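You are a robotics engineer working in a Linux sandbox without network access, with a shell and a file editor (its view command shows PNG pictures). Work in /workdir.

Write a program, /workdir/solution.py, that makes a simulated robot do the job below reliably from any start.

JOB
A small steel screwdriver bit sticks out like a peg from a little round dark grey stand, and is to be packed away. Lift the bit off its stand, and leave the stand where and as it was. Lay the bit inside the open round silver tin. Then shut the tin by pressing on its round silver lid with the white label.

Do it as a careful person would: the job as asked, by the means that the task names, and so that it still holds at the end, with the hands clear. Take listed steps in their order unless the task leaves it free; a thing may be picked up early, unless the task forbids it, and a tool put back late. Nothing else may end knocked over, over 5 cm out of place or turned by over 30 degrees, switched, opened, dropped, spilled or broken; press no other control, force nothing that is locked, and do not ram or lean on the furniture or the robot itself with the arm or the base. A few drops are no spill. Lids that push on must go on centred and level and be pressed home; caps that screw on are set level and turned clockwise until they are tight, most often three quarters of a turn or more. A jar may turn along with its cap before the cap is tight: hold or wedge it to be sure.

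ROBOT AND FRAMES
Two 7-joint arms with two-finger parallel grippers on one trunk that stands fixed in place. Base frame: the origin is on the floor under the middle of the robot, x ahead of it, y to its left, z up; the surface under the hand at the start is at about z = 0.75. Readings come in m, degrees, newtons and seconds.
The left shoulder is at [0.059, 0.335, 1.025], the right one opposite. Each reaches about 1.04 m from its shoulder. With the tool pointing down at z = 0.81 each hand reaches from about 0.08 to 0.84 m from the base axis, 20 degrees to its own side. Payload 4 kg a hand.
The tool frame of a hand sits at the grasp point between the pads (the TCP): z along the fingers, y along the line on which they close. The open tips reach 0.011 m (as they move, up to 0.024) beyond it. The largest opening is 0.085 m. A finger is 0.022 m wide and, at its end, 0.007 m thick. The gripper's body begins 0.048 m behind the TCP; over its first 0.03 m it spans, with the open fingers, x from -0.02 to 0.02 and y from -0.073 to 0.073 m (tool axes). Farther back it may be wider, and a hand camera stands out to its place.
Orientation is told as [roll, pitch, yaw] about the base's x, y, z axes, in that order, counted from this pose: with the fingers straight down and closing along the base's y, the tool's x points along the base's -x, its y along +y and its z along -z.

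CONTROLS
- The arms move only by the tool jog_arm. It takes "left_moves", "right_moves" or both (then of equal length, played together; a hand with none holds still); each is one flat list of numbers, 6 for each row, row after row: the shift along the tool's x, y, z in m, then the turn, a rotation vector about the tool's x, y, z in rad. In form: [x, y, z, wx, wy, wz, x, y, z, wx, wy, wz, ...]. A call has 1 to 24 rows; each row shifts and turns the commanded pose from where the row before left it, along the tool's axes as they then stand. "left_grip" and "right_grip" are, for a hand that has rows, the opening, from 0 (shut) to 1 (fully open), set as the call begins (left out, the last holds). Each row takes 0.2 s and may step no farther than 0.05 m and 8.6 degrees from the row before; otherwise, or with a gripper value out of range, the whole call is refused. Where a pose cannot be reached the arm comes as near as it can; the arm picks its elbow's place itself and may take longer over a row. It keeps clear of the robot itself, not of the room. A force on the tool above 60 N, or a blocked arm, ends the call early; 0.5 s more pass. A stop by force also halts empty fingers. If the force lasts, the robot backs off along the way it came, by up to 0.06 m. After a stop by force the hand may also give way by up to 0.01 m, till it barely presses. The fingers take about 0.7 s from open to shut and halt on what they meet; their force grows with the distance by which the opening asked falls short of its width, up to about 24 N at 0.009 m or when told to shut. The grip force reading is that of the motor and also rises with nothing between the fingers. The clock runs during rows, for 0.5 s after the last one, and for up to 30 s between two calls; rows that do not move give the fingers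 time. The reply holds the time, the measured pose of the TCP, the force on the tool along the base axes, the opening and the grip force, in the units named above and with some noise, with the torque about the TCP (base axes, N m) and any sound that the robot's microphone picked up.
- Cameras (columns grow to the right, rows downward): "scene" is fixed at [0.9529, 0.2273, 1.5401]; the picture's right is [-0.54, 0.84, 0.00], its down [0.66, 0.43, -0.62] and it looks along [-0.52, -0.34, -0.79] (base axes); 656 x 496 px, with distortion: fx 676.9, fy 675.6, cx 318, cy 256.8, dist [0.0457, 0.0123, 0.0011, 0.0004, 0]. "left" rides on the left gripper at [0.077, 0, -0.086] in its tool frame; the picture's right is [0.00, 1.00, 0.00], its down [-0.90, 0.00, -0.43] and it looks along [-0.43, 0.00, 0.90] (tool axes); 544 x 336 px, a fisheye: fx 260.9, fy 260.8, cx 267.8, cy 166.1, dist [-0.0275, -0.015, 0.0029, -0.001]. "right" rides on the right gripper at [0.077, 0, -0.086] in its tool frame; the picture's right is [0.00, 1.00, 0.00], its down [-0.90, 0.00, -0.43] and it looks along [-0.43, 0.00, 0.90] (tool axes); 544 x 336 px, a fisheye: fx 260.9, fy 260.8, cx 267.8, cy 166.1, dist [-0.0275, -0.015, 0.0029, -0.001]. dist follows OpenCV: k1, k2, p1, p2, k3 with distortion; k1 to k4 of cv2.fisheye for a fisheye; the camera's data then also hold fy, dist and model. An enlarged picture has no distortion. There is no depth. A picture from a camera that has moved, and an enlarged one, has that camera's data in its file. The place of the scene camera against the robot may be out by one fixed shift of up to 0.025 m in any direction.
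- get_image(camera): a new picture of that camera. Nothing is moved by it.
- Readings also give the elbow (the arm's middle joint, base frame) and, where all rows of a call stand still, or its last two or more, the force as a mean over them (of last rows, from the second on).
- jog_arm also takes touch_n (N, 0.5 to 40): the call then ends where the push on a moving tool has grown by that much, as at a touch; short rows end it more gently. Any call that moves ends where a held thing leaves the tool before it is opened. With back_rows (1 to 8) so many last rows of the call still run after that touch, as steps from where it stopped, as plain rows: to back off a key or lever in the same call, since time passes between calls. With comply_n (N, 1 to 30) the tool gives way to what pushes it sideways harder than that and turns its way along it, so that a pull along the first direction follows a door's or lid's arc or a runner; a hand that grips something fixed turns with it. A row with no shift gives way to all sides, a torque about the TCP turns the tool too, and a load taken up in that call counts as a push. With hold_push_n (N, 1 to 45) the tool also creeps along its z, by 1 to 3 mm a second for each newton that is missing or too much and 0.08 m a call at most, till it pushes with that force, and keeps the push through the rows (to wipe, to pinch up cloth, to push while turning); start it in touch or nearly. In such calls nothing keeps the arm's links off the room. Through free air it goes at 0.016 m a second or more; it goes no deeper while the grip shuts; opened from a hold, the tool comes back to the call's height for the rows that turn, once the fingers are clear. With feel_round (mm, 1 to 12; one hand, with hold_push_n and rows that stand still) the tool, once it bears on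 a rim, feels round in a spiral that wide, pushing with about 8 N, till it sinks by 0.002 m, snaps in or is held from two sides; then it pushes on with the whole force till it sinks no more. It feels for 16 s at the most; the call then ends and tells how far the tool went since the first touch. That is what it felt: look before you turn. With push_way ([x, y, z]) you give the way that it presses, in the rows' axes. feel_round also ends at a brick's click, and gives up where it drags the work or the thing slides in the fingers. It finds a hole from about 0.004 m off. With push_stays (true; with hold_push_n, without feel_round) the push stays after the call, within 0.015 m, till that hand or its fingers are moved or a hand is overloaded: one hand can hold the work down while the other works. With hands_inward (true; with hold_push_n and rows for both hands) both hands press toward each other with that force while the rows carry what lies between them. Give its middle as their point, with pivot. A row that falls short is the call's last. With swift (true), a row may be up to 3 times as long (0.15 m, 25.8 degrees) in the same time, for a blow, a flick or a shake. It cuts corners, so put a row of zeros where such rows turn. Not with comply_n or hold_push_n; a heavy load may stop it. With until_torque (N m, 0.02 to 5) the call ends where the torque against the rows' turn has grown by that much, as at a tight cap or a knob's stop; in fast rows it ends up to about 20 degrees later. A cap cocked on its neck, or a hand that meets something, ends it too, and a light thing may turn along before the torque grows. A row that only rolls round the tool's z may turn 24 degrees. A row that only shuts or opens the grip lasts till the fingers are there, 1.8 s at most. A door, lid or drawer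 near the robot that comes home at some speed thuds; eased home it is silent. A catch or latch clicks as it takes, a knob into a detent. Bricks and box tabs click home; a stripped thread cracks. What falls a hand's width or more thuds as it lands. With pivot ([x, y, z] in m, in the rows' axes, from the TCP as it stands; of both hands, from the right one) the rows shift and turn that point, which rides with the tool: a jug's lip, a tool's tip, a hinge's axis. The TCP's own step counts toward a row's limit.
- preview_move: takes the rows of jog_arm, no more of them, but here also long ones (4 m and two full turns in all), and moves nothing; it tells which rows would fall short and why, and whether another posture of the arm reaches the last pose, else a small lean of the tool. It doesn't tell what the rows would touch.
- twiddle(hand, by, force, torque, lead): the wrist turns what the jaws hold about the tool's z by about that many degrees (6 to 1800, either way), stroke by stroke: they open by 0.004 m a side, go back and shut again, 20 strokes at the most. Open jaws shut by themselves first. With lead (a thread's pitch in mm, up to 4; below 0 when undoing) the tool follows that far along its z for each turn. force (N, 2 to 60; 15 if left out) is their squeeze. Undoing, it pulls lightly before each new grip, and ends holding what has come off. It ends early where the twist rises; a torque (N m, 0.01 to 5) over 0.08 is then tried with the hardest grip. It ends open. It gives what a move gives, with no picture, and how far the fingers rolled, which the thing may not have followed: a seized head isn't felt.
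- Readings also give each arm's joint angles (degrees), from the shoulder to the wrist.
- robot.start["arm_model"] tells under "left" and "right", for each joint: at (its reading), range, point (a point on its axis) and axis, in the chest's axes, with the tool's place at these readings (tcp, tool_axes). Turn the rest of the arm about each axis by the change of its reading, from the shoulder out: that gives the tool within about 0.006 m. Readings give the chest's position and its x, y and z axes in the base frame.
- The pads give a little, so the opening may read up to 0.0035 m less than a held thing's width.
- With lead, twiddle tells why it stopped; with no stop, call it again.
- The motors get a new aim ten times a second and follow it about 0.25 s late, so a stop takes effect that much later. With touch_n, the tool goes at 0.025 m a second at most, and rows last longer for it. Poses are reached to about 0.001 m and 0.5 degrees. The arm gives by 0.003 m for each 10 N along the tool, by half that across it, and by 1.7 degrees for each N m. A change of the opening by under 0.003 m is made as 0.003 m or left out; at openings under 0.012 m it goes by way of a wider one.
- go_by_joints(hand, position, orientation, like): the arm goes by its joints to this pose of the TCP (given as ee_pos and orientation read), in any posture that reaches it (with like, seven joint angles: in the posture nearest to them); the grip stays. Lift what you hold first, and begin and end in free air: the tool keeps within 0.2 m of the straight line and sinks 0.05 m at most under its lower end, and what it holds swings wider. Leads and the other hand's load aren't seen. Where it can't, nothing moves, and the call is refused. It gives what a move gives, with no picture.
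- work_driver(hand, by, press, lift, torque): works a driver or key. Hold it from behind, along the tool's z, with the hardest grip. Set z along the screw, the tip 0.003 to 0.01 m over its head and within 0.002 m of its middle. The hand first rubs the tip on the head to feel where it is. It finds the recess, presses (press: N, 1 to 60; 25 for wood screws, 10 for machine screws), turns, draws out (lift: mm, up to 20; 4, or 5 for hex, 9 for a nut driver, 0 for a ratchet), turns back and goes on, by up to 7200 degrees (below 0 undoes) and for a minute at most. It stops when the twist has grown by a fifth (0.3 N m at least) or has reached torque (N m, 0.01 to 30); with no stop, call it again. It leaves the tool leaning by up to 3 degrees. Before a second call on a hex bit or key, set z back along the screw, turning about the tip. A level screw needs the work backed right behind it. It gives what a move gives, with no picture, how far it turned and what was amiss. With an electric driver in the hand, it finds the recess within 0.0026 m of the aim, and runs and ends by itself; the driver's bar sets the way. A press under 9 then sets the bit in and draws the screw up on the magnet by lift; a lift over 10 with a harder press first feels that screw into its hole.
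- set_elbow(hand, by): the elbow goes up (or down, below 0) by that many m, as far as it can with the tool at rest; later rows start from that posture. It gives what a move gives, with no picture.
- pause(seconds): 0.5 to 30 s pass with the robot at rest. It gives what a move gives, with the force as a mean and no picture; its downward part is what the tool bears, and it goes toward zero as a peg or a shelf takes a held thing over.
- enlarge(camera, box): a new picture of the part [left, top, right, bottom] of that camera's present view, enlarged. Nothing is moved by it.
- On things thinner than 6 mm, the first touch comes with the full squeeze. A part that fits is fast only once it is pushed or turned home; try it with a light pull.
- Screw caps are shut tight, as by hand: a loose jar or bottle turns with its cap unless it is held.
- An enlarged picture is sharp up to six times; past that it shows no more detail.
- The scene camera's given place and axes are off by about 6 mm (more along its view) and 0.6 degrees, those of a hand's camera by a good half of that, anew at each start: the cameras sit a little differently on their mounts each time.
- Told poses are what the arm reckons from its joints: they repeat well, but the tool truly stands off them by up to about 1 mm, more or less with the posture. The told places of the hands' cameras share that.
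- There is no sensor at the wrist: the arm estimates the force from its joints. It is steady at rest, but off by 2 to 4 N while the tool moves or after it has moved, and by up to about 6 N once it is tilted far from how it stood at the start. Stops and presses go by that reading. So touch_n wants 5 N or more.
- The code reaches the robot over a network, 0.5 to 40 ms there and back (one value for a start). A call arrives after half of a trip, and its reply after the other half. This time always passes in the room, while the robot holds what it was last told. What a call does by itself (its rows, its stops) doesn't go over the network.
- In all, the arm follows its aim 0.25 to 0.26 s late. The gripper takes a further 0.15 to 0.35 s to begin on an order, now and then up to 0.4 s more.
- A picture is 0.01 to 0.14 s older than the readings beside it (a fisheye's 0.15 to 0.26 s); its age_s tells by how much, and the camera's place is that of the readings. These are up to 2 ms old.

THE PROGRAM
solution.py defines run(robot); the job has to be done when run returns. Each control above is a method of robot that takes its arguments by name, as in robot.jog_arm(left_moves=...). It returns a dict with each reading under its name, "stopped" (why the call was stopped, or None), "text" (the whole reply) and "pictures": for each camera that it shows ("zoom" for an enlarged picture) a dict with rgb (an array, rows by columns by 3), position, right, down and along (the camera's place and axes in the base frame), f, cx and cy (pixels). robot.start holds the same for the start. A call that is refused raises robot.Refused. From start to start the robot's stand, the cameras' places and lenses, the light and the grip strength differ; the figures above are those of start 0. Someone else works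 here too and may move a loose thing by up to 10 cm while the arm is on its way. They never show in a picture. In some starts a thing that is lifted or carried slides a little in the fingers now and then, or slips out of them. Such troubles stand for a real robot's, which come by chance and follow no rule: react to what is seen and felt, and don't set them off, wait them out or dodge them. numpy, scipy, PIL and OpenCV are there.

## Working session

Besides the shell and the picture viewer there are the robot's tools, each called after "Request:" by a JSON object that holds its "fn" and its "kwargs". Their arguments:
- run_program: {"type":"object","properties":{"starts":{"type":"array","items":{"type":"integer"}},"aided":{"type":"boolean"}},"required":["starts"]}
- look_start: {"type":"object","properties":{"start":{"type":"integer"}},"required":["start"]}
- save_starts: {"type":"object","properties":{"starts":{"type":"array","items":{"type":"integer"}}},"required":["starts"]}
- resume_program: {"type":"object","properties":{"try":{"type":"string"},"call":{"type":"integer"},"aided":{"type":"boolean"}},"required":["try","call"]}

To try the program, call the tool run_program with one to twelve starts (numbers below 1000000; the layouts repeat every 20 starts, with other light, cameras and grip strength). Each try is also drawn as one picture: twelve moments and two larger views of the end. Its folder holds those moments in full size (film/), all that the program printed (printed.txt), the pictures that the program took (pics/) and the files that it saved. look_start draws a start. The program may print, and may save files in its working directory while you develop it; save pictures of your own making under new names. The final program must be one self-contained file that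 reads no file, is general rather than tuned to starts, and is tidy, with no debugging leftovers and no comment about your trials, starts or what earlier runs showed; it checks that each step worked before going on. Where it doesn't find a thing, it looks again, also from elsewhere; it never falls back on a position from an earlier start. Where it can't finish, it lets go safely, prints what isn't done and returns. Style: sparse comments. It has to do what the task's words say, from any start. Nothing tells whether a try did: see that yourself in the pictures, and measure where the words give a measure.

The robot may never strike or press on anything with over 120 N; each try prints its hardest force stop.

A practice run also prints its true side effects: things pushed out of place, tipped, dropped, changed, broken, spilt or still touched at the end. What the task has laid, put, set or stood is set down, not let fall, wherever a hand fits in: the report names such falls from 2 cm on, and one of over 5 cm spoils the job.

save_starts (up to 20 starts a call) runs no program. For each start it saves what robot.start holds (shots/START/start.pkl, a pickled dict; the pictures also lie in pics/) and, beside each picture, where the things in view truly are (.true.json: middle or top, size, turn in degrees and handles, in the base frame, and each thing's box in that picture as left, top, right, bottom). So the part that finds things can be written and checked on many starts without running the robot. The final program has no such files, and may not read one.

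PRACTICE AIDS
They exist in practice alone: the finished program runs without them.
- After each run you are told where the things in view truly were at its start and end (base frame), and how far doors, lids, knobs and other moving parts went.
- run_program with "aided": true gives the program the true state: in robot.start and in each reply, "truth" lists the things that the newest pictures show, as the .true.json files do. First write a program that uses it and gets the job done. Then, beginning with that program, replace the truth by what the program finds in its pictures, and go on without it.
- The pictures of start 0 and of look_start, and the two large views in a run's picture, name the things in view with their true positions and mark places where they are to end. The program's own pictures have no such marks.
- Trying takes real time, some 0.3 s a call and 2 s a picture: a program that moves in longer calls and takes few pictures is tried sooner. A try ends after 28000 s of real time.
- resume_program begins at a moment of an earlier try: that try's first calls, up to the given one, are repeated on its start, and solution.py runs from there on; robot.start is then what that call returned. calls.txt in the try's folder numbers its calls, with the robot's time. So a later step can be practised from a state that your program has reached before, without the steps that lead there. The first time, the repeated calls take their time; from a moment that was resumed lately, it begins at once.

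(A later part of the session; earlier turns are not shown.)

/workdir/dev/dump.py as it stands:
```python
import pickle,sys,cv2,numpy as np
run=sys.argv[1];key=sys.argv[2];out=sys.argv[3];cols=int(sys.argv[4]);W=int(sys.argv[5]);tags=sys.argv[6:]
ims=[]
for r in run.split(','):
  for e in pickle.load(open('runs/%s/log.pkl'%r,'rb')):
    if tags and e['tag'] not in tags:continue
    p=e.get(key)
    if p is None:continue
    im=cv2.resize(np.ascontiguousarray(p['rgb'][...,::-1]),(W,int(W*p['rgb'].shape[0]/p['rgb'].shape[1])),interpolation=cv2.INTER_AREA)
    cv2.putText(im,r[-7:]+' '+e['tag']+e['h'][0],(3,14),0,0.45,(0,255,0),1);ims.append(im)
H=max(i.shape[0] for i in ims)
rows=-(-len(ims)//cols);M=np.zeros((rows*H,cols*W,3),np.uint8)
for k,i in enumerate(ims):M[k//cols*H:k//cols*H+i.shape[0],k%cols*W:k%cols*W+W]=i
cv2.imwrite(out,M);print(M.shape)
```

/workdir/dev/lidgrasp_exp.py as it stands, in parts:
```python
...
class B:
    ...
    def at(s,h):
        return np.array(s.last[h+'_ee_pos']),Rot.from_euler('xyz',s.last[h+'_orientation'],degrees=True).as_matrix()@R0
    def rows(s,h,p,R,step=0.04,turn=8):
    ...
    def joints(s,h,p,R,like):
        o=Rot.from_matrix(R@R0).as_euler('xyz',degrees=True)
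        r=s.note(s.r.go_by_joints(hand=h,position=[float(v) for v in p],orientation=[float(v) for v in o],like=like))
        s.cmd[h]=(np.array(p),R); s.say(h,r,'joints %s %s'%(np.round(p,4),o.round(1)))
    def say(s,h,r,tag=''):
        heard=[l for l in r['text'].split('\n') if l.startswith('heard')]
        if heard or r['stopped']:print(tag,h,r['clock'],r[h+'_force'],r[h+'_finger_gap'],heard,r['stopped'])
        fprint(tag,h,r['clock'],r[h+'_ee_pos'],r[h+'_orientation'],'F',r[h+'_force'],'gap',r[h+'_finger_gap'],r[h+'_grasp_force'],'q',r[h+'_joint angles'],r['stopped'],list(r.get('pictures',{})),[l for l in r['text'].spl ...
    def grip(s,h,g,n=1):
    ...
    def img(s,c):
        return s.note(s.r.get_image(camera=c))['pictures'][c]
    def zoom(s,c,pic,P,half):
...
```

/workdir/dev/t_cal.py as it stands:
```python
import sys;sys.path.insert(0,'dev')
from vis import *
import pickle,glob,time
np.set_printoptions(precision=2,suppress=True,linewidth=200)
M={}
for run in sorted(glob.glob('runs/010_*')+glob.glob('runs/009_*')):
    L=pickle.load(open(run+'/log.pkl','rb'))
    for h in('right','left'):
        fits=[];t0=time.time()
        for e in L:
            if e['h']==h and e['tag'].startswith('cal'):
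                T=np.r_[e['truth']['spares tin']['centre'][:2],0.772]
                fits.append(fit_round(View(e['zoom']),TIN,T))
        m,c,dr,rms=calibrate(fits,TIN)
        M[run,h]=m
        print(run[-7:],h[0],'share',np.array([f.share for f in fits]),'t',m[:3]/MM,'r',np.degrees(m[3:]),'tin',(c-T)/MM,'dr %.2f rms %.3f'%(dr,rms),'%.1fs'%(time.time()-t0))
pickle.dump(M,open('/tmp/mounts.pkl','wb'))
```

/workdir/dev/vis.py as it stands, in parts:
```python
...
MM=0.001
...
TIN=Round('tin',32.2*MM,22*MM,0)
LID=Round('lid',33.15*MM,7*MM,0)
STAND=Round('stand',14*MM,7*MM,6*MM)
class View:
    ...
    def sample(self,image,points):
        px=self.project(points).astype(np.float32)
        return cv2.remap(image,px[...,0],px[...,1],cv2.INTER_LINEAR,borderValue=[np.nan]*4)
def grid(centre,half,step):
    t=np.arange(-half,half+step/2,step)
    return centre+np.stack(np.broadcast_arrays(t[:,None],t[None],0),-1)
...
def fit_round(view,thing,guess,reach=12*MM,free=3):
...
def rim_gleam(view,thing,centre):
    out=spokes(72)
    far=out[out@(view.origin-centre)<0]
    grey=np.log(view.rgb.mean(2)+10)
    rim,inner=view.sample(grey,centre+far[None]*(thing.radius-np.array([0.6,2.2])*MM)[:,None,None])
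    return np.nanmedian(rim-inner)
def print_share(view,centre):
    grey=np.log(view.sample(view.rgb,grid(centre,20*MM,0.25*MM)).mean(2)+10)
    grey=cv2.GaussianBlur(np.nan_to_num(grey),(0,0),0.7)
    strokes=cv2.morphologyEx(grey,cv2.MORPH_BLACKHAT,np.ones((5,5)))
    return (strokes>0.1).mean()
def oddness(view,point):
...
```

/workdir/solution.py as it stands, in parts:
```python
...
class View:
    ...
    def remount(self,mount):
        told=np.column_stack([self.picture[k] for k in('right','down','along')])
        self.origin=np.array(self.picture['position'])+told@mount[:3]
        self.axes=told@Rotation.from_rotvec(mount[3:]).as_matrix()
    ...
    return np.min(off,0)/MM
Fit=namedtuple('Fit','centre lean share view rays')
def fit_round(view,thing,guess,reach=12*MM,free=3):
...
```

Request:
{"fn": "run_program", "kwargs": {"starts": [2,3,4,6,7,8,9,10], "aided": true}}

```text
start 2: the program ran to its end; ended at 1 s after 9 calls; force stops 0; side effects: none; picture: runs/015_start2/film.png
truly, at the start (base frame, m): bit stand middle [0.825, -0.1, 0.758], turned -90.0 degrees; spares tin middle [0.63, 0.07, 0.761], turned -90.0 degrees; tin lid middle [0.59, 0.18, 0.754], turned -90.0 degrees; precision screwdriver middle [0.64, 0.134, 0.757], turned 83.0 degrees; cross-head screwdriver middle [0.454, -0.45, 0.761], turned -90.0 degrees; lens cap middle [0.783, 0.317, 0.822], turned -78.0 degrees; video lead plug middle [0.77, -0.271, 0.755], turned 0.0 degrees; focus ring middle [0.792, 0.319, 0.822], turned to 20.0 degrees (shut 0.0, open 120.0); tilt foot middle [0.826, 0.394, 0.857], turned -78.0 degrees; rubber foot middle [0.88, 0.305, 0.868], turned -78.0 degrees
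truly, at the end (base frame, m): bit stand middle [0.825, -0.1, 0.758], turned -90.0 degrees; spares tin middle [0.63, 0.07, 0.761], turned -90.0 degrees; tin lid middle [0.59, 0.18, 0.754], turned -90.0 degrees; precision screwdriver middle [0.64, 0.134, 0.757], turned 83.0 degrees; cross-head screwdriver middle [0.454, -0.45, 0.761], turned -90.0 degrees; lens cap middle [0.783, 0.317, 0.822], turned -78.0 degrees; video lead plug middle [0.77, -0.271, 0.755], turned 0.0 degrees; focus ring middle [0.792, 0.319, 0.822], turned to 20.0 degrees (shut 0.0, open 120.0); tilt foot middle [0.826, 0.394, 0.857], turned -78.0 degrees; rubber foot middle [0.88, 0.305, 0.868], turned -78.0 degrees
truly, parts that move: focus ring turns from 0 (shut) to 120 (open) degrees: 20 at the start, 20 to 20 on the way, 20 at the end

start 3: the program ran to its end; ended at 0 s after 9 calls; force stops 0; side effects: none; picture: runs/015_start3/film.png
truly, at the start (base frame, m): bit stand middle [0.775, -0.15, 0.758], turned -90.0 degrees; spares tin middle [0.58, 0.02, 0.761], turned -90.0 degrees; tin lid middle [0.54, 0.13, 0.754], turned -90.0 degrees; lens cap middle [0.733, 0.267, 0.822], turned -78.0 degrees; focus ring middle [0.742, 0.269, 0.822], turned to 20.0 degrees (shut 0.0, open 120.0); precision screwdriver middle [0.59, 0.084, 0.757], turned 83.0 degrees; tilt foot middle [0.776, 0.344, 0.857], turned -78.0 degrees; video lead plug middle [0.72, -0.321, 0.755], turned 0.0 degrees; rubber foot middle [0.83, 0.255, 0.868], turned -78.0 degrees; cross-head screwdriver middle [0.404, -0.5, 0.761], turned -90.0 degrees
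truly, at the end (base frame, m): bit stand middle [0.775, -0.15, 0.758], turned -90.0 degrees; spares tin middle [0.58, 0.02, 0.761], turned -90.0 degrees; tin lid middle [0.54, 0.13, 0.754], turned -90.0 degrees; lens cap middle [0.733, 0.267, 0.822], turned -78.0 degrees; focus ring middle [0.742, 0.269, 0.822], turned to 20.0 degrees (shut 0.0, open 120.0); precision screwdriver middle [0.59, 0.084, 0.757], turned 83.0 degrees; tilt foot middle [0.776, 0.344, 0.857], turned -78.0 degrees; video lead plug middle [0.72, -0.321, 0.755], turned 0.0 degrees; rubber foot middle [0.83, 0.255, 0.868], turned -78.0 degrees; cross-head screwdriver middle [0.404, -0.5, 0.761], turned -90.0 degrees
truly, parts that move: focus ring turns from 0 (shut) to 120 (open) degrees: 20 at the start, 20 to 20 on the way, 20 at the end

start 4: the program ran to its end; ended at 0 s after 9 calls; force stops 0; side effects: none; picture: runs/015_start4/film.png
truly, at the start (base frame, m): bit stand middle [0.875, -0.15, 0.758], turned -90.0 degrees; cross bit middle [0.875, -0.15, 0.771], turned -90.0 degrees; spares tin middle [0.68, 0.02, 0.761], turned -90.0 degrees; tin lid middle [0.64, 0.13, 0.754], turned -90.0 degrees; precision screwdriver middle [0.69, 0.084, 0.757], turned 83.0 degrees; lens cap middle [0.833, 0.267, 0.822], turned -78.0 degrees; focus ring middle [0.842, 0.269, 0.822], turned to 20.0 degrees (shut 0.0, open 120.0); tilt foot middle [0.876, 0.344, 0.857], turned -77.0 degrees; rubber foot middle [0.93, 0.255, 0.868], turned -78.0 degrees
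truly, at the end (base frame, m): bit stand middle [0.875, -0.15, 0.758], turned -90.0 degrees; cross bit middle [0.875, -0.15, 0.771], turned -90.0 degrees; spares tin middle [0.68, 0.02, 0.761], turned -90.0 degrees; tin lid middle [0.64, 0.13, 0.754], turned -90.0 degrees; precision screwdriver middle [0.69, 0.084, 0.757], turned 83.0 degrees; lens cap middle [0.833, 0.267, 0.822], turned -78.0 degrees; focus ring middle [0.842, 0.269, 0.822], turned to 20.0 degrees (shut 0.0, open 120.0); tilt foot middle [0.876, 0.344, 0.857], turned -77.0 degrees; rubber foot middle [0.93, 0.255, 0.868], turned -78.0 degrees
truly, parts that move: focus ring turns from 0 (shut) to 120 (open) degrees: 20 at the start, 20 to 20 on the way, 20 at the end

start 6: the program ran to its end; ended at 0 s after 9 calls; force stops 0; side effects: none; picture: runs/015_start6/film.png
truly, at the start (base frame, m): bit stand middle [0.775, -0.15, 0.758], turned -90.0 degrees; spares tin middle [0.58, 0.02, 0.761], turned -90.0 degrees; tin lid middle [0.54, 0.13, 0.754], turned -90.0 degrees; lens cap middle [0.733, 0.267, 0.822], turned -78.0 degrees; precision screwdriver middle [0.59, 0.084, 0.757], turned 83.0 degrees; focus ring middle [0.742, 0.269, 0.822], turned to 20.0 degrees (shut 0.0, open 120.0); tilt foot middle [0.776, 0.344, 0.857], turned -78.0 degrees; rubber foot middle [0.83, 0.255, 0.868], turned -78.0 degrees; cross-head screwdriver middle [0.404, -0.5, 0.761], turned -90.0 degrees
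truly, at the end (base frame, m): bit stand middle [0.775, -0.15, 0.758], turned -90.0 degrees; spares tin middle [0.58, 0.02, 0.761], turned -90.0 degrees; tin lid middle [0.54, 0.13, 0.754], turned -90.0 degrees; lens cap middle [0.733, 0.267, 0.822], turned -78.0 degrees; precision screwdriver middle [0.59, 0.084, 0.757], turned 83.0 degrees; focus ring middle [0.742, 0.269, 0.822], turned to 20.0 degrees (shut 0.0, open 120.0); tilt foot middle [0.776, 0.344, 0.857], turned -78.0 degrees; rubber foot middle [0.83, 0.255, 0.868], turned -78.0 degrees; cross-head screwdriver middle [0.404, -0.5, 0.761], turned -90.0 degrees
truly, parts that move: focus ring turns from 0 (shut) to 120 (open) degrees: 20 at the start, 20 to 20 on the way, 20 at the end

start 7: the program ran to its end; ended at 0 s after 9 calls; force stops 0; side effects: none; picture: runs/015_start7/film.png
truly, at the start (base frame, m): bit stand middle [0.875, -0.15, 0.758], turned -90.0 degrees; spares tin middle [0.68, 0.02, 0.761], turned -90.0 degrees; tin lid middle [0.64, 0.13, 0.754], turned -90.0 degrees; precision screwdriver middle [0.69, 0.084, 0.757], turned 83.0 degrees; lens cap middle [0.833, 0.267, 0.822], turned -78.0 degrees; cross-head screwdriver middle [0.504, -0.5, 0.761], turned -90.0 degrees; focus ring middle [0.842, 0.269, 0.822], turned to 20.0 degrees (shut 0.0, open 120.0); tilt foot middle [0.876, 0.344, 0.857], turned -78.0 degrees; video lead plug middle [0.82, -0.321, 0.755], turned 0.0 degrees
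truly, at the end (base frame, m): bit stand middle [0.875, -0.15, 0.758], turned -90.0 degrees; cross bit middle [0.875, -0.15, 0.771], turned -90.0 degrees; spares tin middle [0.68, 0.02, 0.761], turned -90.0 degrees; tin lid middle [0.64, 0.13, 0.754], turned -90.0 degrees; precision screwdriver middle [0.69, 0.084, 0.757], turned 83.0 degrees; lens cap middle [0.833, 0.267, 0.822], turned -78.0 degrees; cross-head screwdriver middle [0.504, -0.5, 0.761], turned -90.0 degrees; focus ring middle [0.842, 0.269, 0.822], turned to 20.0 degrees (shut 0.0, open 120.0); tilt foot middle [0.876, 0.344, 0.857], turned -78.0 degrees; video lead plug middle [0.82, -0.321, 0.755], turned 0.0 degrees
truly, parts that move: focus ring turns from 0 (shut) to 120 (open) degrees: 20 at the start, 20 to 20 on the way, 20 at the end

start 8: the program ran to its end; ended at 1 s after 9 calls; force stops 0; side effects: none; picture: runs/015_start8/film.png
truly, at the start (base frame, m): bit stand middle [0.825, -0.1, 0.758], turned -90.0 degrees; spares tin middle [0.63, 0.07, 0.761], turned -90.0 degrees; tin lid middle [0.59, 0.18, 0.754], turned -90.0 degrees; flat bit middle [0.575, 0.134, 0.755], turned 83.0 degrees; cross-head screwdriver middle [0.454, -0.45, 0.761], turned -90.0 degrees; precision screwdriver middle [0.64, 0.134, 0.757], turned 83.0 degrees; lens cap middle [0.783, 0.317, 0.822], turned -78.0 degrees; focus ring middle [0.792, 0.319, 0.822], turned to 20.0 degrees (shut 0.0, open 120.0); tilt foot middle [0.826, 0.394, 0.857], turned -78.0 degrees
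truly, at the end (base frame, m): bit stand middle [0.825, -0.1, 0.758], turned -90.0 degrees; spares tin middle [0.63, 0.07, 0.761], turned -90.0 degrees; tin lid middle [0.59, 0.18, 0.754], turned -90.0 degrees; flat bit middle [0.575, 0.134, 0.755], turned 83.0 degrees; cross-head screwdriver middle [0.454, -0.45, 0.761], turned -90.0 degrees; precision screwdriver middle [0.64, 0.134, 0.757], turned 83.0 degrees; lens cap middle [0.783, 0.317, 0.822], turned -78.0 degrees; focus ring middle [0.792, 0.319, 0.822], turned to 20.0 degrees (shut 0.0, open 120.0); tilt foot middle [0.826, 0.394, 0.857], turned -78.0 degrees
truly, parts that move: focus ring turns from 0 (shut) to 120 (open) degrees: 20 at the start, 20 to 20 on the way, 20 at the end

start 9: the program ran to its end; ended at 1 s after 9 calls; force stops 0; side effects: none; picture: runs/015_start9/film.png
truly, at the start (base frame, m): bit stand middle [0.775, -0.15, 0.758], turned -90.0 degrees; cross bit middle [0.775, -0.15, 0.771], turned -90.0 degrees; spares tin middle [0.58, 0.02, 0.761], turned -90.0 degrees; cross-head screwdriver middle [0.404, -0.5, 0.761], turned -90.0 degrees; tin lid middle [0.54, 0.13, 0.754], turned -90.0 degrees; precision screwdriver middle [0.59, 0.084, 0.757], turned 83.0 degrees; lens cap middle [0.733, 0.267, 0.822], turned -78.0 degrees; focus ring middle [0.742, 0.269, 0.822], turned to 20.0 degrees (shut 0.0, open 120.0); tilt foot middle [0.776, 0.344, 0.857], turned -78.0 degrees
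truly, at the end (base frame, m): bit stand middle [0.775, -0.15, 0.758], turned -90.0 degrees; cross bit middle [0.775, -0.15, 0.771], turned -90.0 degrees; spares tin middle [0.58, 0.02, 0.761], turned -90.0 degrees; cross-head screwdriver middle [0.404, -0.5, 0.761], turned -90.0 degrees; tin lid middle [0.54, 0.13, 0.754], turned -90.0 degrees; precision screwdriver middle [0.59, 0.084, 0.757], turned 83.0 degrees; lens cap middle [0.733, 0.267, 0.822], turned -78.0 degrees; focus ring middle [0.742, 0.269, 0.822], turned to 20.0 degrees (shut 0.0, open 120.0); tilt foot middle [0.776, 0.344, 0.857], turned -78.0 degrees
truly, parts that move: focus ring turns from 0 (shut) to 120 (open) degrees: 20 at the start, 20 to 20 on the way, 20 at the end

start 10: the program ran to its end; ended at 1 s after 9 calls; force stops 0; side effects: none; picture: runs/015_start10/film.png
truly, at the start (base frame, m): bit stand middle [0.875, -0.15, 0.758], turned -90.0 degrees; cross bit middle [0.875, -0.15, 0.771], turned -90.0 degrees; spares tin middle [0.68, 0.02, 0.761], turned -90.0 degrees; tin lid middle [0.64, 0.13, 0.754], turned -90.0 degrees; lens cap middle [0.833, 0.267, 0.822], turned -78.0 degrees; precision screwdriver middle [0.69, 0.084, 0.757], turned 83.0 degrees; focus ring middle [0.842, 0.269, 0.822], turned to 20.0 degrees (shut 0.0, open 120.0); tilt foot middle [0.876, 0.344, 0.857], turned -78.0 degrees; cross-head screwdriver middle [0.504, -0.5, 0.761], turned -90.0 degrees; video lead plug middle [0.82, -0.321, 0.755], turned 0.0 degrees; rubber foot middle [0.93, 0.255, 0.868], turned -78.0 degrees
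truly, at the end (base frame, m): bit stand middle [0.875, -0.15, 0.758], turned -90.0 degrees; cross bit middle [0.875, -0.15, 0.771], turned -90.0 degrees; spares tin middle [0.68, 0.02, 0.761], turned -90.0 degrees; tin lid middle [0.64, 0.13, 0.754], turned -90.0 degrees; lens cap middle [0.833, 0.267, 0.822], turned -78.0 degrees; precision screwdriver middle [0.69, 0.084, 0.757], turned 83.0 degrees; focus ring middle [0.842, 0.269, 0.822], turned to 20.0 degrees (shut 0.0, open 120.0); tilt foot middle [0.876, 0.344, 0.857], turned -78.0 degrees; cross-head screwdriver middle [0.504, -0.5, 0.761], turned -90.0 degrees; video lead plug middle [0.82, -0.321, 0.755], turned 0.0 degrees; rubber foot middle [0.93, 0.255, 0.868], turned -78.0 degrees
truly, parts that move: focus ring turns from 0 (shut) to 120 (open) degrees: 20 at the start, 20 to 20 on the way, 20 at the end
```

```bash
cd /workdir; cat > dev/t_scene.py <<'EOF'
import sys;sys.path.insert(0,'dev')
from vis import *
import pickle,glob,time
for run in sorted(glob.glob('runs/015_*')):
    L=pickle.load(open(run+'/log.pkl','rb'));tr=pickle.load(open(run+'/truth.pkl','rb'))
    tr=tr['things'] if isinstance(tr,dict) else tr
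    T={t['name']:np.array(t['centre'])[:2] for t in tr}
    o=[]
    for e in L:
        th={'tin':TIN,'stand':STAND}[e['thing']];v=View(e['zoom']);p=e['p']
        k=min(T,key=lambda n:np.linalg.norm(T[n]-p[:2]));d=np.linalg.norm(T[k]-p[:2]);k=k.split()[-1][:5] if d<0.06 else '?'
        f=fit_round(v,th,p,free=2)
        s='%s/%s %.2f'%(th.name[0],k,f.share if f else 0)
        if f and th is TIN and f.share>0.4: s+=' p%.3f g%.2f'%(print_share(v,f.centre),rim_gleam(v,th,f.centre))
        o.append(s)
    print(run[-7:],' | '.join(o))
EOF
python dev/t_scene.py; python dev/dump.py 015_start2,015_start3,015_start4,015_start7,015_start8 zoom /tmp/a.png 9 170
```

```text
start10 t/tin 0.52 p0.000 g-0.07 | t/lid 0.42 p0.047 g-0.02 | t/? 0.10 | s/plug 0.16 | s/stand 0.67 | s/screw 0.15 | s/screw 0.12 | s/tin 0.13 | s/? 0.19
_start2 t/tin 0.63 p0.002 g0.71 | t/lid 0.42 p0.049 g-0.06 | t/? 0.00 | s/screw 0.11 | s/screw 0.11 | s/plug 0.17 | s/? 0.27 | s/stand 0.79 | s/? 0.11
_start3 t/lid 0.92 p0.053 g-0.00 | t/tin 0.88 p0.001 g1.07 | t/screw 0.00 | s/plug 0.15 | s/screw 0.16 | s/stand 0.79 | s/screw 0.12 | s/lid 0.11 | s/? 0.17
_start4 t/tin 0.99 p0.000 g0.71 | t/lid 0.71 p0.046 g-0.04 | t/? 0.12 | s/stand 0.85 | s/screw 0.19 | s/screw 0.13 | s/? 0.21 | s/? 0.12 | s/? 0.25
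_start6 t/lid 1.00 p0.047 g-0.04 | t/tin 0.87 p0.001 g1.19 | t/tin 0.00 | s/screw 0.12 | s/? 0.20 | s/screw 0.11 | s/stand 0.87 | s/? 0.15 | s/? 0.23
_start7 t/lid 0.62 p0.047 g-0.05 | t/tin 0.82 p0.001 g1.12 | t/? 0.00 | s/screw 0.00 | s/screw 0.11 | s/plug 0.12 | s/? 0.22 | s/? 0.13 | s/stand 0.82
_start8 t/tin 0.55 p0.001 g0.04 | t/lid 0.44 p0.047 g-0.03 | t/screw 0.00 | s/stand 0.54 | s/? 0.23 | s/? 0.22 | s/screw 0.15 | s/? 0.24 | s/screw 0.14
_start9 t/tin 0.38 | t/lid 0.36 | t/? 0.12 | s/stand 0.66 | s/screw 0.15 | s/screw 0.15 | s/lid 0.00 | s/lid 0.00 | s/? 0.33
(650, 1530, 3)
```

View /tmp/a.png

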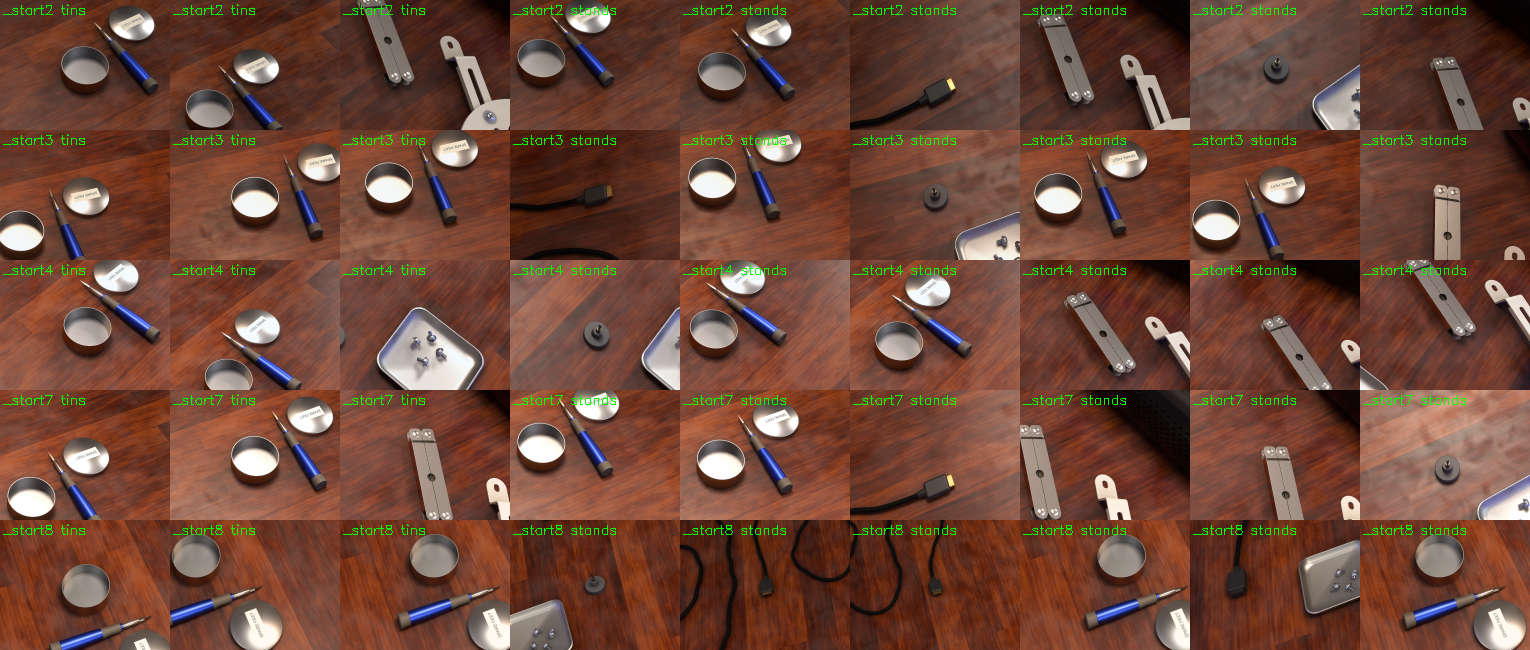

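```bash
cd /workdir; sed -i 's/free=2)/free=3)/; s/%(print_share(v,f.centre),rim_gleam(v,th,f.centre))/%(print_share(v,f.centre),(f.centre[2]-p[2])*1e3)/' dev/t_scene.py; python dev/t_scene.py; cat dev/t_bit.py; python - <<'EOF'
import pickle
for r in ('011_start24','012_start25','013_start30'):
    L=pickle.load(open('/workdir/runs/%s/log.pkl'%r,'rb'))
    print(r,[(e['tag'],e['h'],e.get('zoom') is not None and e['zoom']['rgb'].shape,e.get('pic') is not None) for e in L]); print(L[0].keys(), L[-1]['truth'].get('cross bit'))
EOF
```

```text
start10 t/tin 1.00 p0.000 g8.94 | t/lid 0.98 p0.046 g12.90 | t/? 0.11 | s/plug 0.19 | s/stand 0.96 | s/screw 0.15 | s/screw 0.11 | s/tin 0.53 | s/? 0.27
_start2 t/tin 1.00 p0.003 g6.37 | t/lid 0.96 p0.046 g11.33 | t/? 0.00 | s/screw 0.11 | s/screw 0.00 | s/plug 0.18 | s/? 0.28 | s/stand 0.79 | s/? 0.17
_start3 t/lid 1.00 p0.053 g2.36 | t/tin 1.00 p0.001 g-3.39 | t/screw 0.00 | s/plug 0.22 | s/screw 0.19 | s/stand 0.97 | s/screw 0.00 | s/lid 0.48 | s/? 0.17
_start4 t/tin 1.00 p0.000 g0.60 | t/lid 0.85 p0.045 g4.38 | t/? 0.12 | s/stand 0.83 | s/screw 0.20 | s/screw 0.00 | s/? 0.23 | s/? 0.12 | s/? 0.29
_start6 t/lid 1.00 p0.047 g0.89 | t/tin 1.00 p0.001 g-3.85 | t/tin 0.00 | s/screw 0.11 | s/? 0.20 | s/screw 0.00 | s/stand 0.90 | s/? 0.15 | s/? 0.51
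_start7 t/lid 0.97 p0.045 g7.91 | t/tin 1.00 p0.001 g4.26 | t/? 0.00 | s/screw 0.00 | s/screw 0.12 | s/plug 0.19 | s/? 0.28 | s/? 0.15 | s/stand 0.77
_start8 t/tin 1.00 p0.000 g8.35 | t/lid 0.86 p0.042 g15.80 | t/screw 0.00 | s/stand 0.95 | s/? 0.25 | s/? 0.21 | s/screw 0.17 | s/? 0.27 | s/screw 0.00
_start9 t/tin 1.00 p0.000 g20.84 | t/lid 0.97 p0.041 g29.30 | t/? 0.14 | s/stand 0.77 | s/screw 0.18 | s/screw 0.18 | s/lid 0.47 | s/lid 0.00 | s/? 0.27
import sys;sys.path.insert(0,'dev')
from vis import *
import pickle
def odd(view,px):
    L=np.log(view.rgb+10)
    fine=cv2.GaussianBlur(L,(0,0),0.3*MM/px)
    k=int(10*MM/px)|1
    small=cv2.medianBlur(view.picture['rgb'],k).astype(np.float32)
    d=fine-np.log(small+10)
    flat=d.reshape(-1,3)[::7]
    keep=np.ones(len(flat),bool)
    for _ in range(3):
        W=np.linalg.inv(np.cov(flat[keep].T)+1e-5*np.eye(3))
        m=np.einsum('ij,jk,ik->i',flat,W,flat);keep=m<12
    return np.sqrt(np.einsum('...j,jk,...k->...',d,W,d)).astype(np.float32)
def edges(view,px):
    L=cv2.GaussianBlur(np.log(view.rgb+10),(0,0),max(0.8,0.15*MM/px))
    g=np.hypot(cv2.Sobel(L,-1,1,0),cv2.Sobel(L,-1,0,1)).max(2)
    return g/np.percentile(g,75)
rows=[]
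for run in('011_start24','012_start25','013_start30'):
    a=[];b=[]
    for e in pickle.load(open('runs/%s/log.pkl'%run,'rb')):
        v=View(e['zoom']);P=np.array(e['truth']['cross bit']['centre']);px=np.linalg.norm(P-v.origin)/e['zoom']['f']
        a.append(cv2.resize(np.clip(odd(v,px)*20,0,255),(272,272),interpolation=cv2.INTER_AREA))
        b.append(cv2.resize(np.clip(edges(v,px)*30,0,255),(272,272),interpolation=cv2.INTER_AREA))
    rows+=[np.hstack(a),np.hstack(b)]
cv2.imwrite('/tmp/a.png',np.vstack(rows).astype(np.uint8))
011_start24 [('wide90', 'right', (544, 544, 3), True), ('wide', 'right', (544, 544, 3), True), ('top', 'right', (544, 544, 3), True), ('t0', 'right', (544, 544, 3), True), ('t45', 'right', (544, 544, 3), True), ('s', 'right', (544, 544, 3), True), ('scene', 'scene', (502, 656, 3), True)]
dict_keys(['tag', 'h', 'pic', 'zoom', 'at', 'gap', 'truth']) {'name': 'cross bit', 'centre': [0.794, -0.05, 0.752], 'size': [0.004, 0.005, 0.026], 'yaw': -7.0, 'tilt': 90, 'foot_top_z': [0.749, 0.755]}
012_start25 [('wide90', 'right', (544, 544, 3), True), ('wide', 'right', (544, 544, 3), True), ('top', 'right', (544, 544, 3), True), ('t0', 'right', (544, 544, 3), True), ('t45', 'right', (544, 544, 3), True), ('s', 'right', (544, 544, 3), True), ('scene', 'scene', (502, 656, 3), True)]
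dict_keys(['tag', 'h', 'pic', 'zoom', 'at', 'gap', 'truth']) {'name': 'cross bit', 'centre': [0.77, -0.046, 0.752], 'size': [0.004, 0.005, 0.026], 'yaw': 113.0, 'tilt': 90, 'foot_top_z': [0.75, 0.754]}
013_start30 [('wide90', 'right', (544, 544, 3), True), ('wide', 'right', (544, 544, 3), True), ('top', 'right', (544, 544, 3), True), ('t0', 'right', (544, 544, 3), True), ('t45', 'right', (544, 544, 3), True), ('s', 'right', (544, 544, 3), True), ('scene', 'scene', (502, 656, 3), True)]
dict_keys(['tag', 'h', 'pic', 'zoom', 'at', 'gap', 'truth']) {'name': 'cross bit', 'centre': [0.82, -0.102, 0.763], 'size': [0.004, 0.005, 0.026], 'yaw': -83.0, 'tilt': 0, 'foot_top_z': [0.75, 0.776]}
```

```bash
cd /workdir; ls /tmp/mounts.pkl || python dev/t_cal.py >/dev/null; cat > dev/t_free.py <<'EOF'
import sys;sys.path.insert(0,'dev')
from vis import *
import pickle,glob,collections
np.set_printoptions(precision=2,suppress=True,linewidth=200)
M=pickle.load(open('/tmp/mounts.pkl','rb'));E=collections.defaultdict(list)
for run in sorted(glob.glob('runs/010_*')):
    for e in pickle.load(open(run+'/log.pkl','rb')):
        t=e['tag']
        if t in('standR','stand0','stand1','bit0'):th,n=STAND,'bit stand'
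        elif t in('lay0','lay1','put0'):th,n=TIN,'spares tin'
        elif t in('lid0','lid1'):th,n=LID,'tin lid'
        else:continue
        T=np.r_[e['truth'][n]['centre'][:2],0.75+th.height]
        for free in(2,3):
            f=fit_round(View(e['zoom'],M[run,e['h']]),th,T,free=free)
            if f:E[t,free].append(np.r_[(f.centre-T)/MM,f.share])
for k,v in E.items():
    v=np.array(v);print(k,len(v),'mean',v.mean(0),'sd',v.std(0)[:3],'minshare %.2f'%v[:,3].min())
EOF
python dev/t_free.py
cat > dev/t_blob.py <<'EOF'
import sys;sys.path.insert(0,'dev')
from vis import *
import pickle
rows=[]
for run in('011_start24','012_start25','013_start30'):
    a=[]
    for e in pickle.load(open('runs/%s/log.pkl'%run,'rb')):
        if e['tag'] not in('wide90','wide','scene'):continue
        v=View(e['zoom']);P=np.array(e['truth']['cross bit']['centre']);P[2]=0.752
        g=grid(P,0.11,MM*0.75)
        rgb=np.nan_to_num(v.sample(v.rgb,g));o=np.nan_to_num(v.sample(oddness(v,P),g))
        a+=[rgb[...,::-1],np.repeat(o[...,None]*255,3,2)]
    rows.append(np.hstack(a))
cv2.imwrite('/tmp/a.png',np.vstack(rows).astype(np.uint8))
EOF
python dev/t_blob.py
```

```text
/tmp/mounts.pkl
('standR', 2) 12 mean [ 0.34 -0.12  0.    0.88] sd [1.1  0.58 0.  ] minshare 0.81
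('standR', 3) 12 mean [ 0.44 -0.   -0.79  0.93] sd [1.12 0.63 0.61] minshare 0.85
('stand0', 2) 12 mean [-0.14  0.11  0.    0.85] sd [0.96 0.79 0.  ] minshare 0.66
('stand0', 3) 12 mean [-0.76  0.73  1.74  0.99] sd [0.88 0.73 0.85] minshare 0.98
('stand1', 2) 12 mean [-0.1   0.27  0.    0.91] sd [0.87 0.77 0.  ] minshare 0.65
('stand1', 3) 12 mean [-0.36  0.54  0.86  0.98] sd [0.78 0.73 0.73] minshare 0.97
('bit0', 2) 12 mean [ 8.44 -6.51  0.    0.19] sd [9.89 6.78 0.  ] minshare 0.09
('bit0', 3) 12 mean [ 9.21 -6.    1.51  0.2 ] sd [ 9.58  7.23 19.15] minshare 0.11
('lay0', 2) 12 mean [-0.57 -0.06  0.    0.69] sd [1.35 0.57 0.  ] minshare 0.52
('lay0', 3) 12 mean [-0.4   0.   -0.11  0.73] sd [1.35 0.63 0.43] minshare 0.71
('lay1', 2) 12 mean [-0.33 -0.05  0.    0.77] sd [1.31 0.62 0.  ] minshare 0.54
('lay1', 3) 12 mean [-0.23  0.   -0.09  0.85] sd [1.3  0.65 0.42] minshare 0.83
('lid0', 2) 12 mean [0.16 0.01 0.   0.91] sd [0.81 0.78 0.  ] minshare 0.66
('lid0', 3) 12 mean [ 0.19  0.09 -0.19  0.99] sd [0.8  0.77 0.84] minshare 0.97
('lid1', 2) 12 mean [0.37 0.03 0.   0.78] sd [0.72 0.72 0.  ] minshare 0.52
('lid1', 3) 12 mean [ 0.29  0.1  -0.03  0.94] sd [0.69 0.71 0.87] minshare 0.88
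('put0', 2) 12 mean [0.04 0.13 0.   0.82] sd [0.96 0.84 0.  ] minshare 0.47
('put0', 3) 12 mean [ 0.03  0.15 -0.1   1.  ] sd [0.78 0.75 0.91] minshare 1.00
```

View /tmp/a.png

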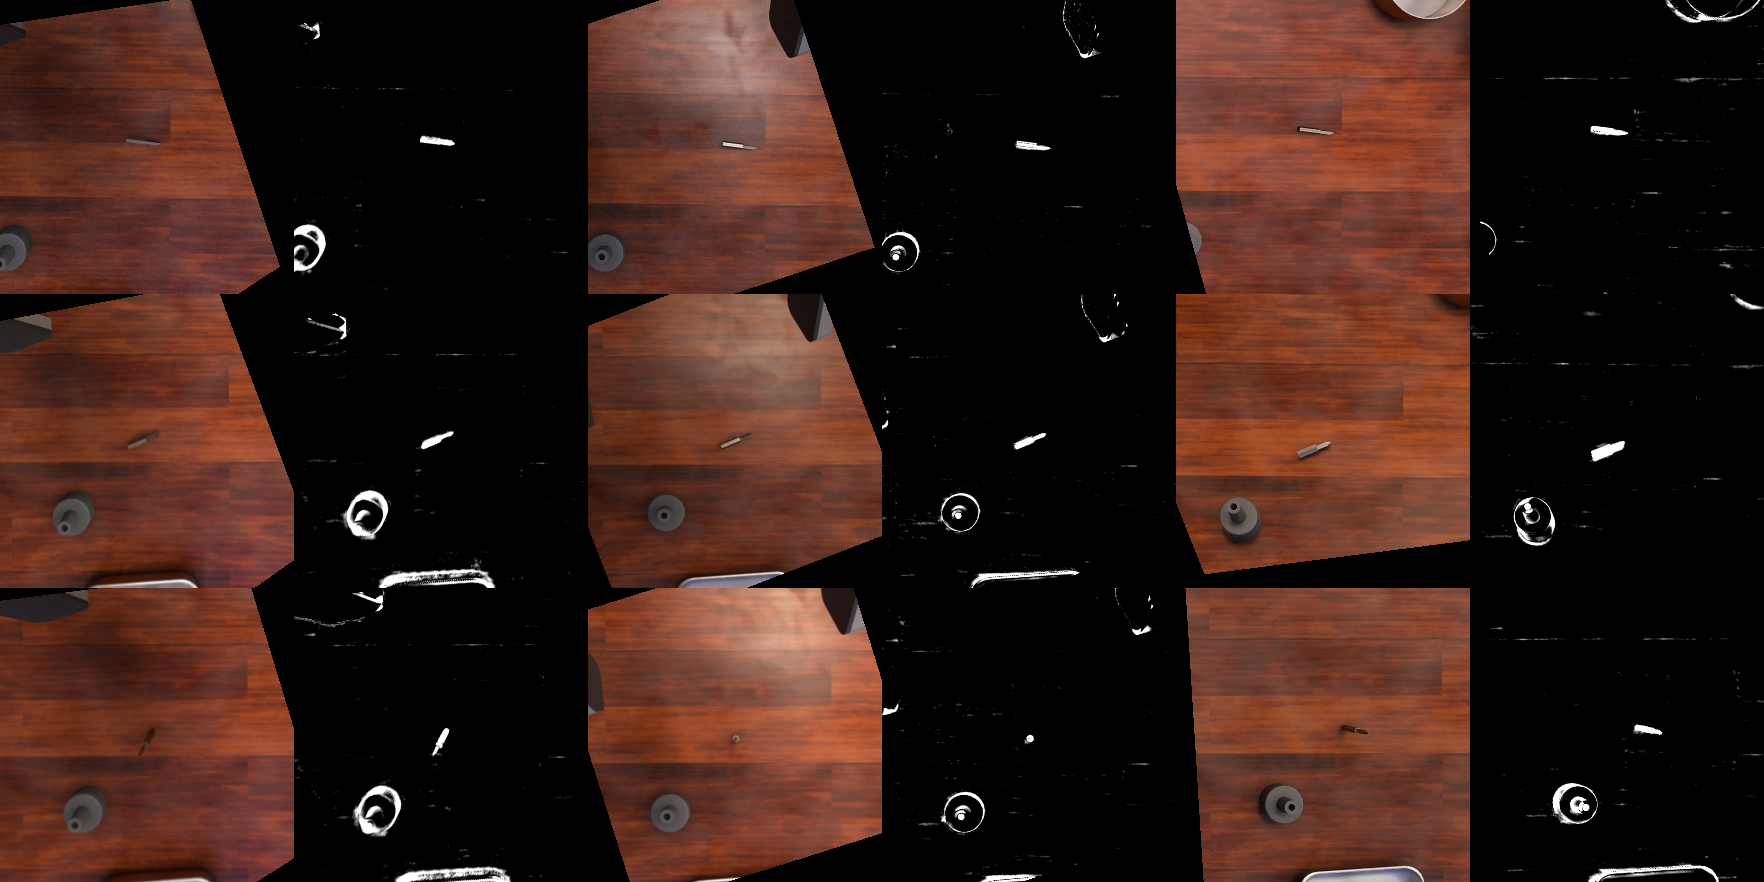

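```bash
cd /workdir; cat > dev/core.py <<'EOF'
"""Lift the bit off its stand, lay it in the tin and press the lid home."""
from collections import namedtuple
from itertools import product

import cv2
import numpy as np
from numpy.linalg import norm
from scipy import ndimage
from scipy.optimize import least_squares
from scipy.spatial.transform import Rotation

MM = 0.001
UP = np.array([0.0, 0.0, 1.0])
TABLE = 0.75
WORKSPACE = np.array([0.65, 0.0, TABLE])

POINTING_DOWN = np.diag([-1.0, 1.0, -1.0])
LENS = np.array([0.077, 0.0, -0.086])
SIGHT = np.array([-0.43, 0.0, 0.903])
WIDEST = 85 * MM
HALF_FINGER = 11 * MM
HAND_LENGTH = 0.3095
WRIST_REACH = 0.715
EASY_POSTURE = [0, 30, -25, 90, 10, 55, 0]

# heights: where the top edge may be over the table; wall: how much of the side shows as outline.
Round = namedtuple('Round', 'name radius heights wall least_share')
TIN = Round('tin', 32.2 * MM, (22 * MM,), 0, 0.6)
LID = Round('lid', 33.15 * MM, (7 * MM, 17 * MM, 27 * MM), 0, 0.45)
STAND = Round('stand', 14 * MM, (7 * MM,), 6 * MM, 0.62)
TIN_DEPTH = TIN.heights[0]
LID_DEPTH = LID.heights[0]
BIT_LENGTH = 26 * MM
BIT_RADIUS = 2.3 * MM
BIT_FOOT_ON_STAND = 8 * MM

Fit = namedtuple('Fit', 'centre lean share view rays')
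Bit = namedtuple('Bit', 'score centre axis')


class Unfinished(Exception):
    """The job cannot go on."""


class Blocked(Unfinished):
    """A move is out of reach or met something."""


class Dropped(Unfinished):
    """The fingers lost what they held."""


# Geometry

def heading(azimuth):
    return np.array([np.cos(np.radians(azimuth)), np.sin(np.radians(azimuth)), 0.0])


def bearing(way):
    return np.degrees(np.arctan2(way[1], way[0]))


def pose(azimuth, tilt, roll=180):
    """Tool axes with the fingers tilted towards the azimuth; at roll 180 the camera is on top."""
    return Rotation.from_euler('ZYZ', [azimuth, -tilt, roll], degrees=True).as_matrix() @ POINTING_DOWN


def tilted(lean):
    return Rotation.from_rotvec([-lean[1], lean[0], 0]).as_matrix()


def finger_reach(gap):
    """How far the finger ends stand beyond the TCP at this opening."""
    return np.sqrt(0.0571 ** 2 - (gap / 2 - 0.005) ** 2) - 0.0325


def by_corner(point, axes, gap):
    """The TCP that puts the lower corner of the tilted finger ends on the point."""
    return point - axes @ [-HALF_FINGER * np.sign(axes[2, 0]), 0, finger_reach(gap)]


def at_height(point, z):
    return np.array([point[0], point[1], z])


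def apart(a, b):
    return norm((a - b)[..., :2], axis=-1)


def grid(centre, half, step):
    t = np.arange(-half, half + step / 2, step)
    return centre + np.stack(np.broadcast_arrays(t[:, None], t[None], 0), -1)


def spokes(count):
    return np.array([heading(360 * i / count) for i in range(count)])


def footprint(centre, azimuth, along, across):
    """Points of two mirrored strips on either side of the azimuth."""
    x, y, side = np.meshgrid(np.linspace(*along, 24), np.linspace(*across, 12), [-1, 1])
    points = np.outer(x, heading(azimuth)) + np.outer(y * side, heading(azimuth + 90))
    return centre + points.reshape(24, 24, 3)


# Pictures

class View:
    """A picture with its camera; the mount corrects the camera's told place and axes."""

    def __init__(self, picture, mount):
        self.picture = picture
        self.rgb = picture['rgb'].astype(np.float32)
        soft = cv2.GaussianBlur(self.rgb, (0, 0), 0.7)
        self.red = (soft[..., 0] - soft[..., 2]) / (soft[..., 0] + soft[..., 2] + 8)
        self.remount(mount)

    def remount(self, mount):
        told = np.column_stack([self.picture[key] for key in ('right', 'down', 'along')])
        self.origin = np.array(self.picture['position']) + told @ mount[:3]
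        self.axes = told @ Rotation.from_rotvec(mount[3:]).as_matrix()

    def project(self, points):
        lens = self.picture
        k = lens.get('dist')
        x, y, z = np.moveaxis((points - self.origin) @ self.axes, -1, 0)
        if lens.get('model') == 'fisheye':
            r = np.hypot(x, y) + 1e-12
            t = np.arctan2(r, z)
            s = t * (1 + k[0] * t ** 2 + k[1] * t ** 4 + k[2] * t ** 6 + k[3] * t ** 8) / r
            x, y = x * s, y * s
        else:
            x, y = x / np.maximum(z, MM), y / np.maximum(z, MM)
            if k is not None:
                r = np.minimum(x * x + y * y, 1)
                s = 1 + k[0] * r + k[1] * r ** 2 + k[4] * r ** 3
                x, y = (x * s + 2 * k[2] * x * y + k[3] * (r + 2 * x * x),
                        y * s + 2 * k[3] * x * y + k[2] * (r + 2 * y * y))
        return np.stack([lens['f'] * x + lens['cx'], lens.get('fy', lens['f']) * y + lens['cy']], -1)

    def sample(self, image, points):
        pixels = self.project(points).astype(np.float32)
        return cv2.remap(image, pixels[..., 0], pixels[..., 1], cv2.INTER_LINEAR, borderValue=[np.nan] * 4)

    def on_level(self, points, z):
        """Where the lines of sight through the points cross this height."""
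        way = points - self.origin
        return self.origin + way * (z - self.origin[2]) / way[..., 2:]

    def greyness(self, points):
        """0 on the reddish wood and outside the picture, 1 on the things that lie on it."""
        return np.nan_to_num(np.clip((0.24 - self.sample(self.red, points)) / 0.16, 0, 1))


def ring_scores(view, thing, centre, half, step):
    """For each place, how much of the thing's outline has grey inside and wood outside."""
    gap = max(2.5 * MM, 1.5 * step)
    pad = int((thing.radius + gap) / step) + 2
    points = grid(centre, half + pad * step, step)
    red = view.sample(view.red, points)
    size = len(red) - 2 * pad

    def shifted(offset):
        i, j = pad + np.rint(offset[:2] / step).astype(int)
        return red[i:i + size, j:j + size]

    rises = [shifted(way * (thing.radius + gap)) - shifted(way * (thing.radius - gap)) for way in spokes(40)]
    score = np.clip(np.nan_to_num(rises) / 0.15, 0, 1).mean(0)
    return points[pad:-pad, pad:-pad], ndimage.gaussian_filter(score, 1.0)


def round_candidates(view, thing, centre, half):
    found = []
    for height in thing.heights:
        points, score = ring_scores(view, thing, at_height(centre, TABLE + height), half, 2 * MM)
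        peaks = (score == ndimage.maximum_filter(score, int(thing.radius / MM))) & (score > 0.3)
        found += zip(score[peaks], points[peaks])
    chosen = []
    for _, point in sorted(found, key=lambda pair: -pair[0]):
        if all(apart(point, other) > thing.radius / 2 for other in chosen):
            chosen.append(point)
    return chosen[:12 if thing is STAND else 4]


def edge_rays(view, thing, centre, lean, window):
    """Lines of sight, in camera axes, to the grey-to-wood edge near the expected outline."""
    out = spokes(240) @ tilted(lean).T
    facing = out @ (view.origin - centre) > thing.radius
    base = centre - np.outer(facing * thing.wall, UP)
    step = 0.1 * MM
    radii = thing.radius + np.arange(-window - MM, window + MM, step)
    red = view.sample(view.red, base[:, None] + out[:, None] * radii[:, None])
    rise = np.nan_to_num(ndimage.gaussian_filter1d(red, 2.0, axis=1, order=1))[:, 10:-10]
    rise = ndimage.gaussian_filter1d(rise, 0.7, axis=0, mode='wrap')
    best = rise[:, 1:-1].argmax(1) + 1
    before, peak, after = (rise[np.arange(len(out)), best + i] for i in (-1, 0, 1))
    good = (peak > 0.008) & (peak >= before) & (peak >= after)
    radius = radii[10 + best] + step / 2 * (before - after) / np.minimum(before - 2 * peak + after, -1e-9)
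    return ((base + out * radius[:, None])[good] - view.origin) @ view.axes


def misfit(view, rays, thing, centre, lean=(0, 0)):
    """By how many millimetres each line of sight misses the thing's outline."""
    normal = tilted(lean)[:, 2]
    ways = rays @ view.axes.T
    misses = []
    for drop in np.linspace(0, thing.wall, 4 if thing.wall else 1):
        middle = centre - drop * normal
        hits = view.origin + ways * ((middle - view.origin) @ normal / (ways @ normal))[:, None]
        misses.append(norm(hits - middle, axis=1) - thing.radius)
    return np.min(misses, 0) / MM


def solve_round(sights, thing, centre, lean, scale):
    """Centre, lean and misses of the outline through (view, rays) pairs; a lean of None stays level."""
    def unpack(v):
        return v[:3] * MM, np.zeros(2) if lean is None else v[3:] / 30

    def cost(v):
        return np.concatenate([misfit(view, rays, thing, *unpack(v)) for view, rays in sights])

    start = centre / MM if lean is None else np.r_[centre / MM, np.multiply(lean, 30)]
    result = least_squares(cost, start, loss='cauchy', f_scale=scale, max_nfev=60)
    return *unpack(result.x), abs(result.fun)


def fit_round(view, thing, guess, reach, lean=None):
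    points, score = ring_scores(view, thing, guess, reach, MM)
    centre = points.reshape(-1, 3)[score.argmax()]
    now = np.zeros(2) if lean is None else lean
    for window, scale in ((4 * MM, 0.6), (2 * MM, 0.25), (MM, 0.12)):
        rays = edge_rays(view, thing, centre, now, window)
        if len(rays) < 40:
            return None
        centre, now, misses = solve_round([(view, rays)], thing, centre, None if lean is None else now, scale)
    return Fit(centre, now, np.sum(misses < 0.35) / 240, view, rays[misses < 0.35])


def best_fit(view, thing, guess, reach):
    """The best outline near the guess; only the lid can lean or lie on other things."""
    def plausible(fit):
        return (fit is not None and fit.share > thing.least_share
                and abs(fit.centre[2] - guess[2]) < 0.02 + 0.05 * norm(guess - view.origin))

    fits = [fit_round(view, thing, guess, reach)]
    if thing is LID and not (plausible(fits[0]) and fits[0].share > 0.85):
        fits += [fit_round(view, thing, view.on_level(guess, TABLE + height), reach, 0.2 * way[:2])
                 for height, way in product(thing.heights, spokes(4))]
    return max(filter(plausible, fits), key=lambda fit: fit.share, default=None)


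def join_fits(fits, thing):
    """Centre and lean from several views, which settle the mirror ambiguity of a single one."""
    sights = [(fit.view, fit.rays) for fit in fits]
    results = [solve_round(sights, thing, fits[0].centre, lean, 0.3) for lean in [(0, 0), *0.3 * spokes(4)[:, :2]]]
    centre, lean, misses = min(results, key=lambda result: result[2].mean())
    return fits[0]._replace(centre=centre, lean=lean) if np.median(misses) < 0.6 else None


def solve_mount(fits):
    """The hand camera's mount, the middle of the tin's rim and the misfit, from views of the tin."""
    def cost(v):
        mount = np.r_[v[:3] * MM, np.radians(v[3:6])]
        tin = TIN._replace(radius=TIN.radius + v[9] * MM)
        misses = []
        for fit in fits:
            fit.view.remount(mount)
            misses.append(misfit(fit.view, fit.rays, tin, v[6:9] * MM) * np.sqrt(3 / len(fit.rays)) / 0.15)
        height = np.arcsinh((v[8] * MM - TABLE - TIN_DEPTH) / (0.7 * MM))
        return np.concatenate(misses + [v[:3] / 4, v[3:6] / 0.4, [v[9] / 0.2, height]])

    result = least_squares(cost, np.r_[np.zeros(6), at_height(fits[0].centre, TABLE + TIN_DEPTH) / MM, 0])
    v = result.x
    error = 0.15 * MM * norm(result.fun[:-8]) / np.sqrt(3 * len(fits))
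    return np.r_[v[:3] * MM, np.radians(v[3:6])], v[6:9] * MM, error


def has_label(fit):
    """Whether the round face bears fine dark print."""
    rgb = np.nan_to_num(fit.view.sample(fit.view.rgb, grid(fit.centre, 20 * MM, 0.25 * MM)))
    grey = cv2.GaussianBlur(np.log(rgb.mean(2) + 10), (0, 0), 0.7)
    return (cv2.morphologyEx(grey, cv2.MORPH_BLACKHAT, np.ones((5, 5))) > 0.1).mean() > 0.03


def oddness(view, point):
    """How far each pixel stands out from the colour around it, from 0 to 1."""
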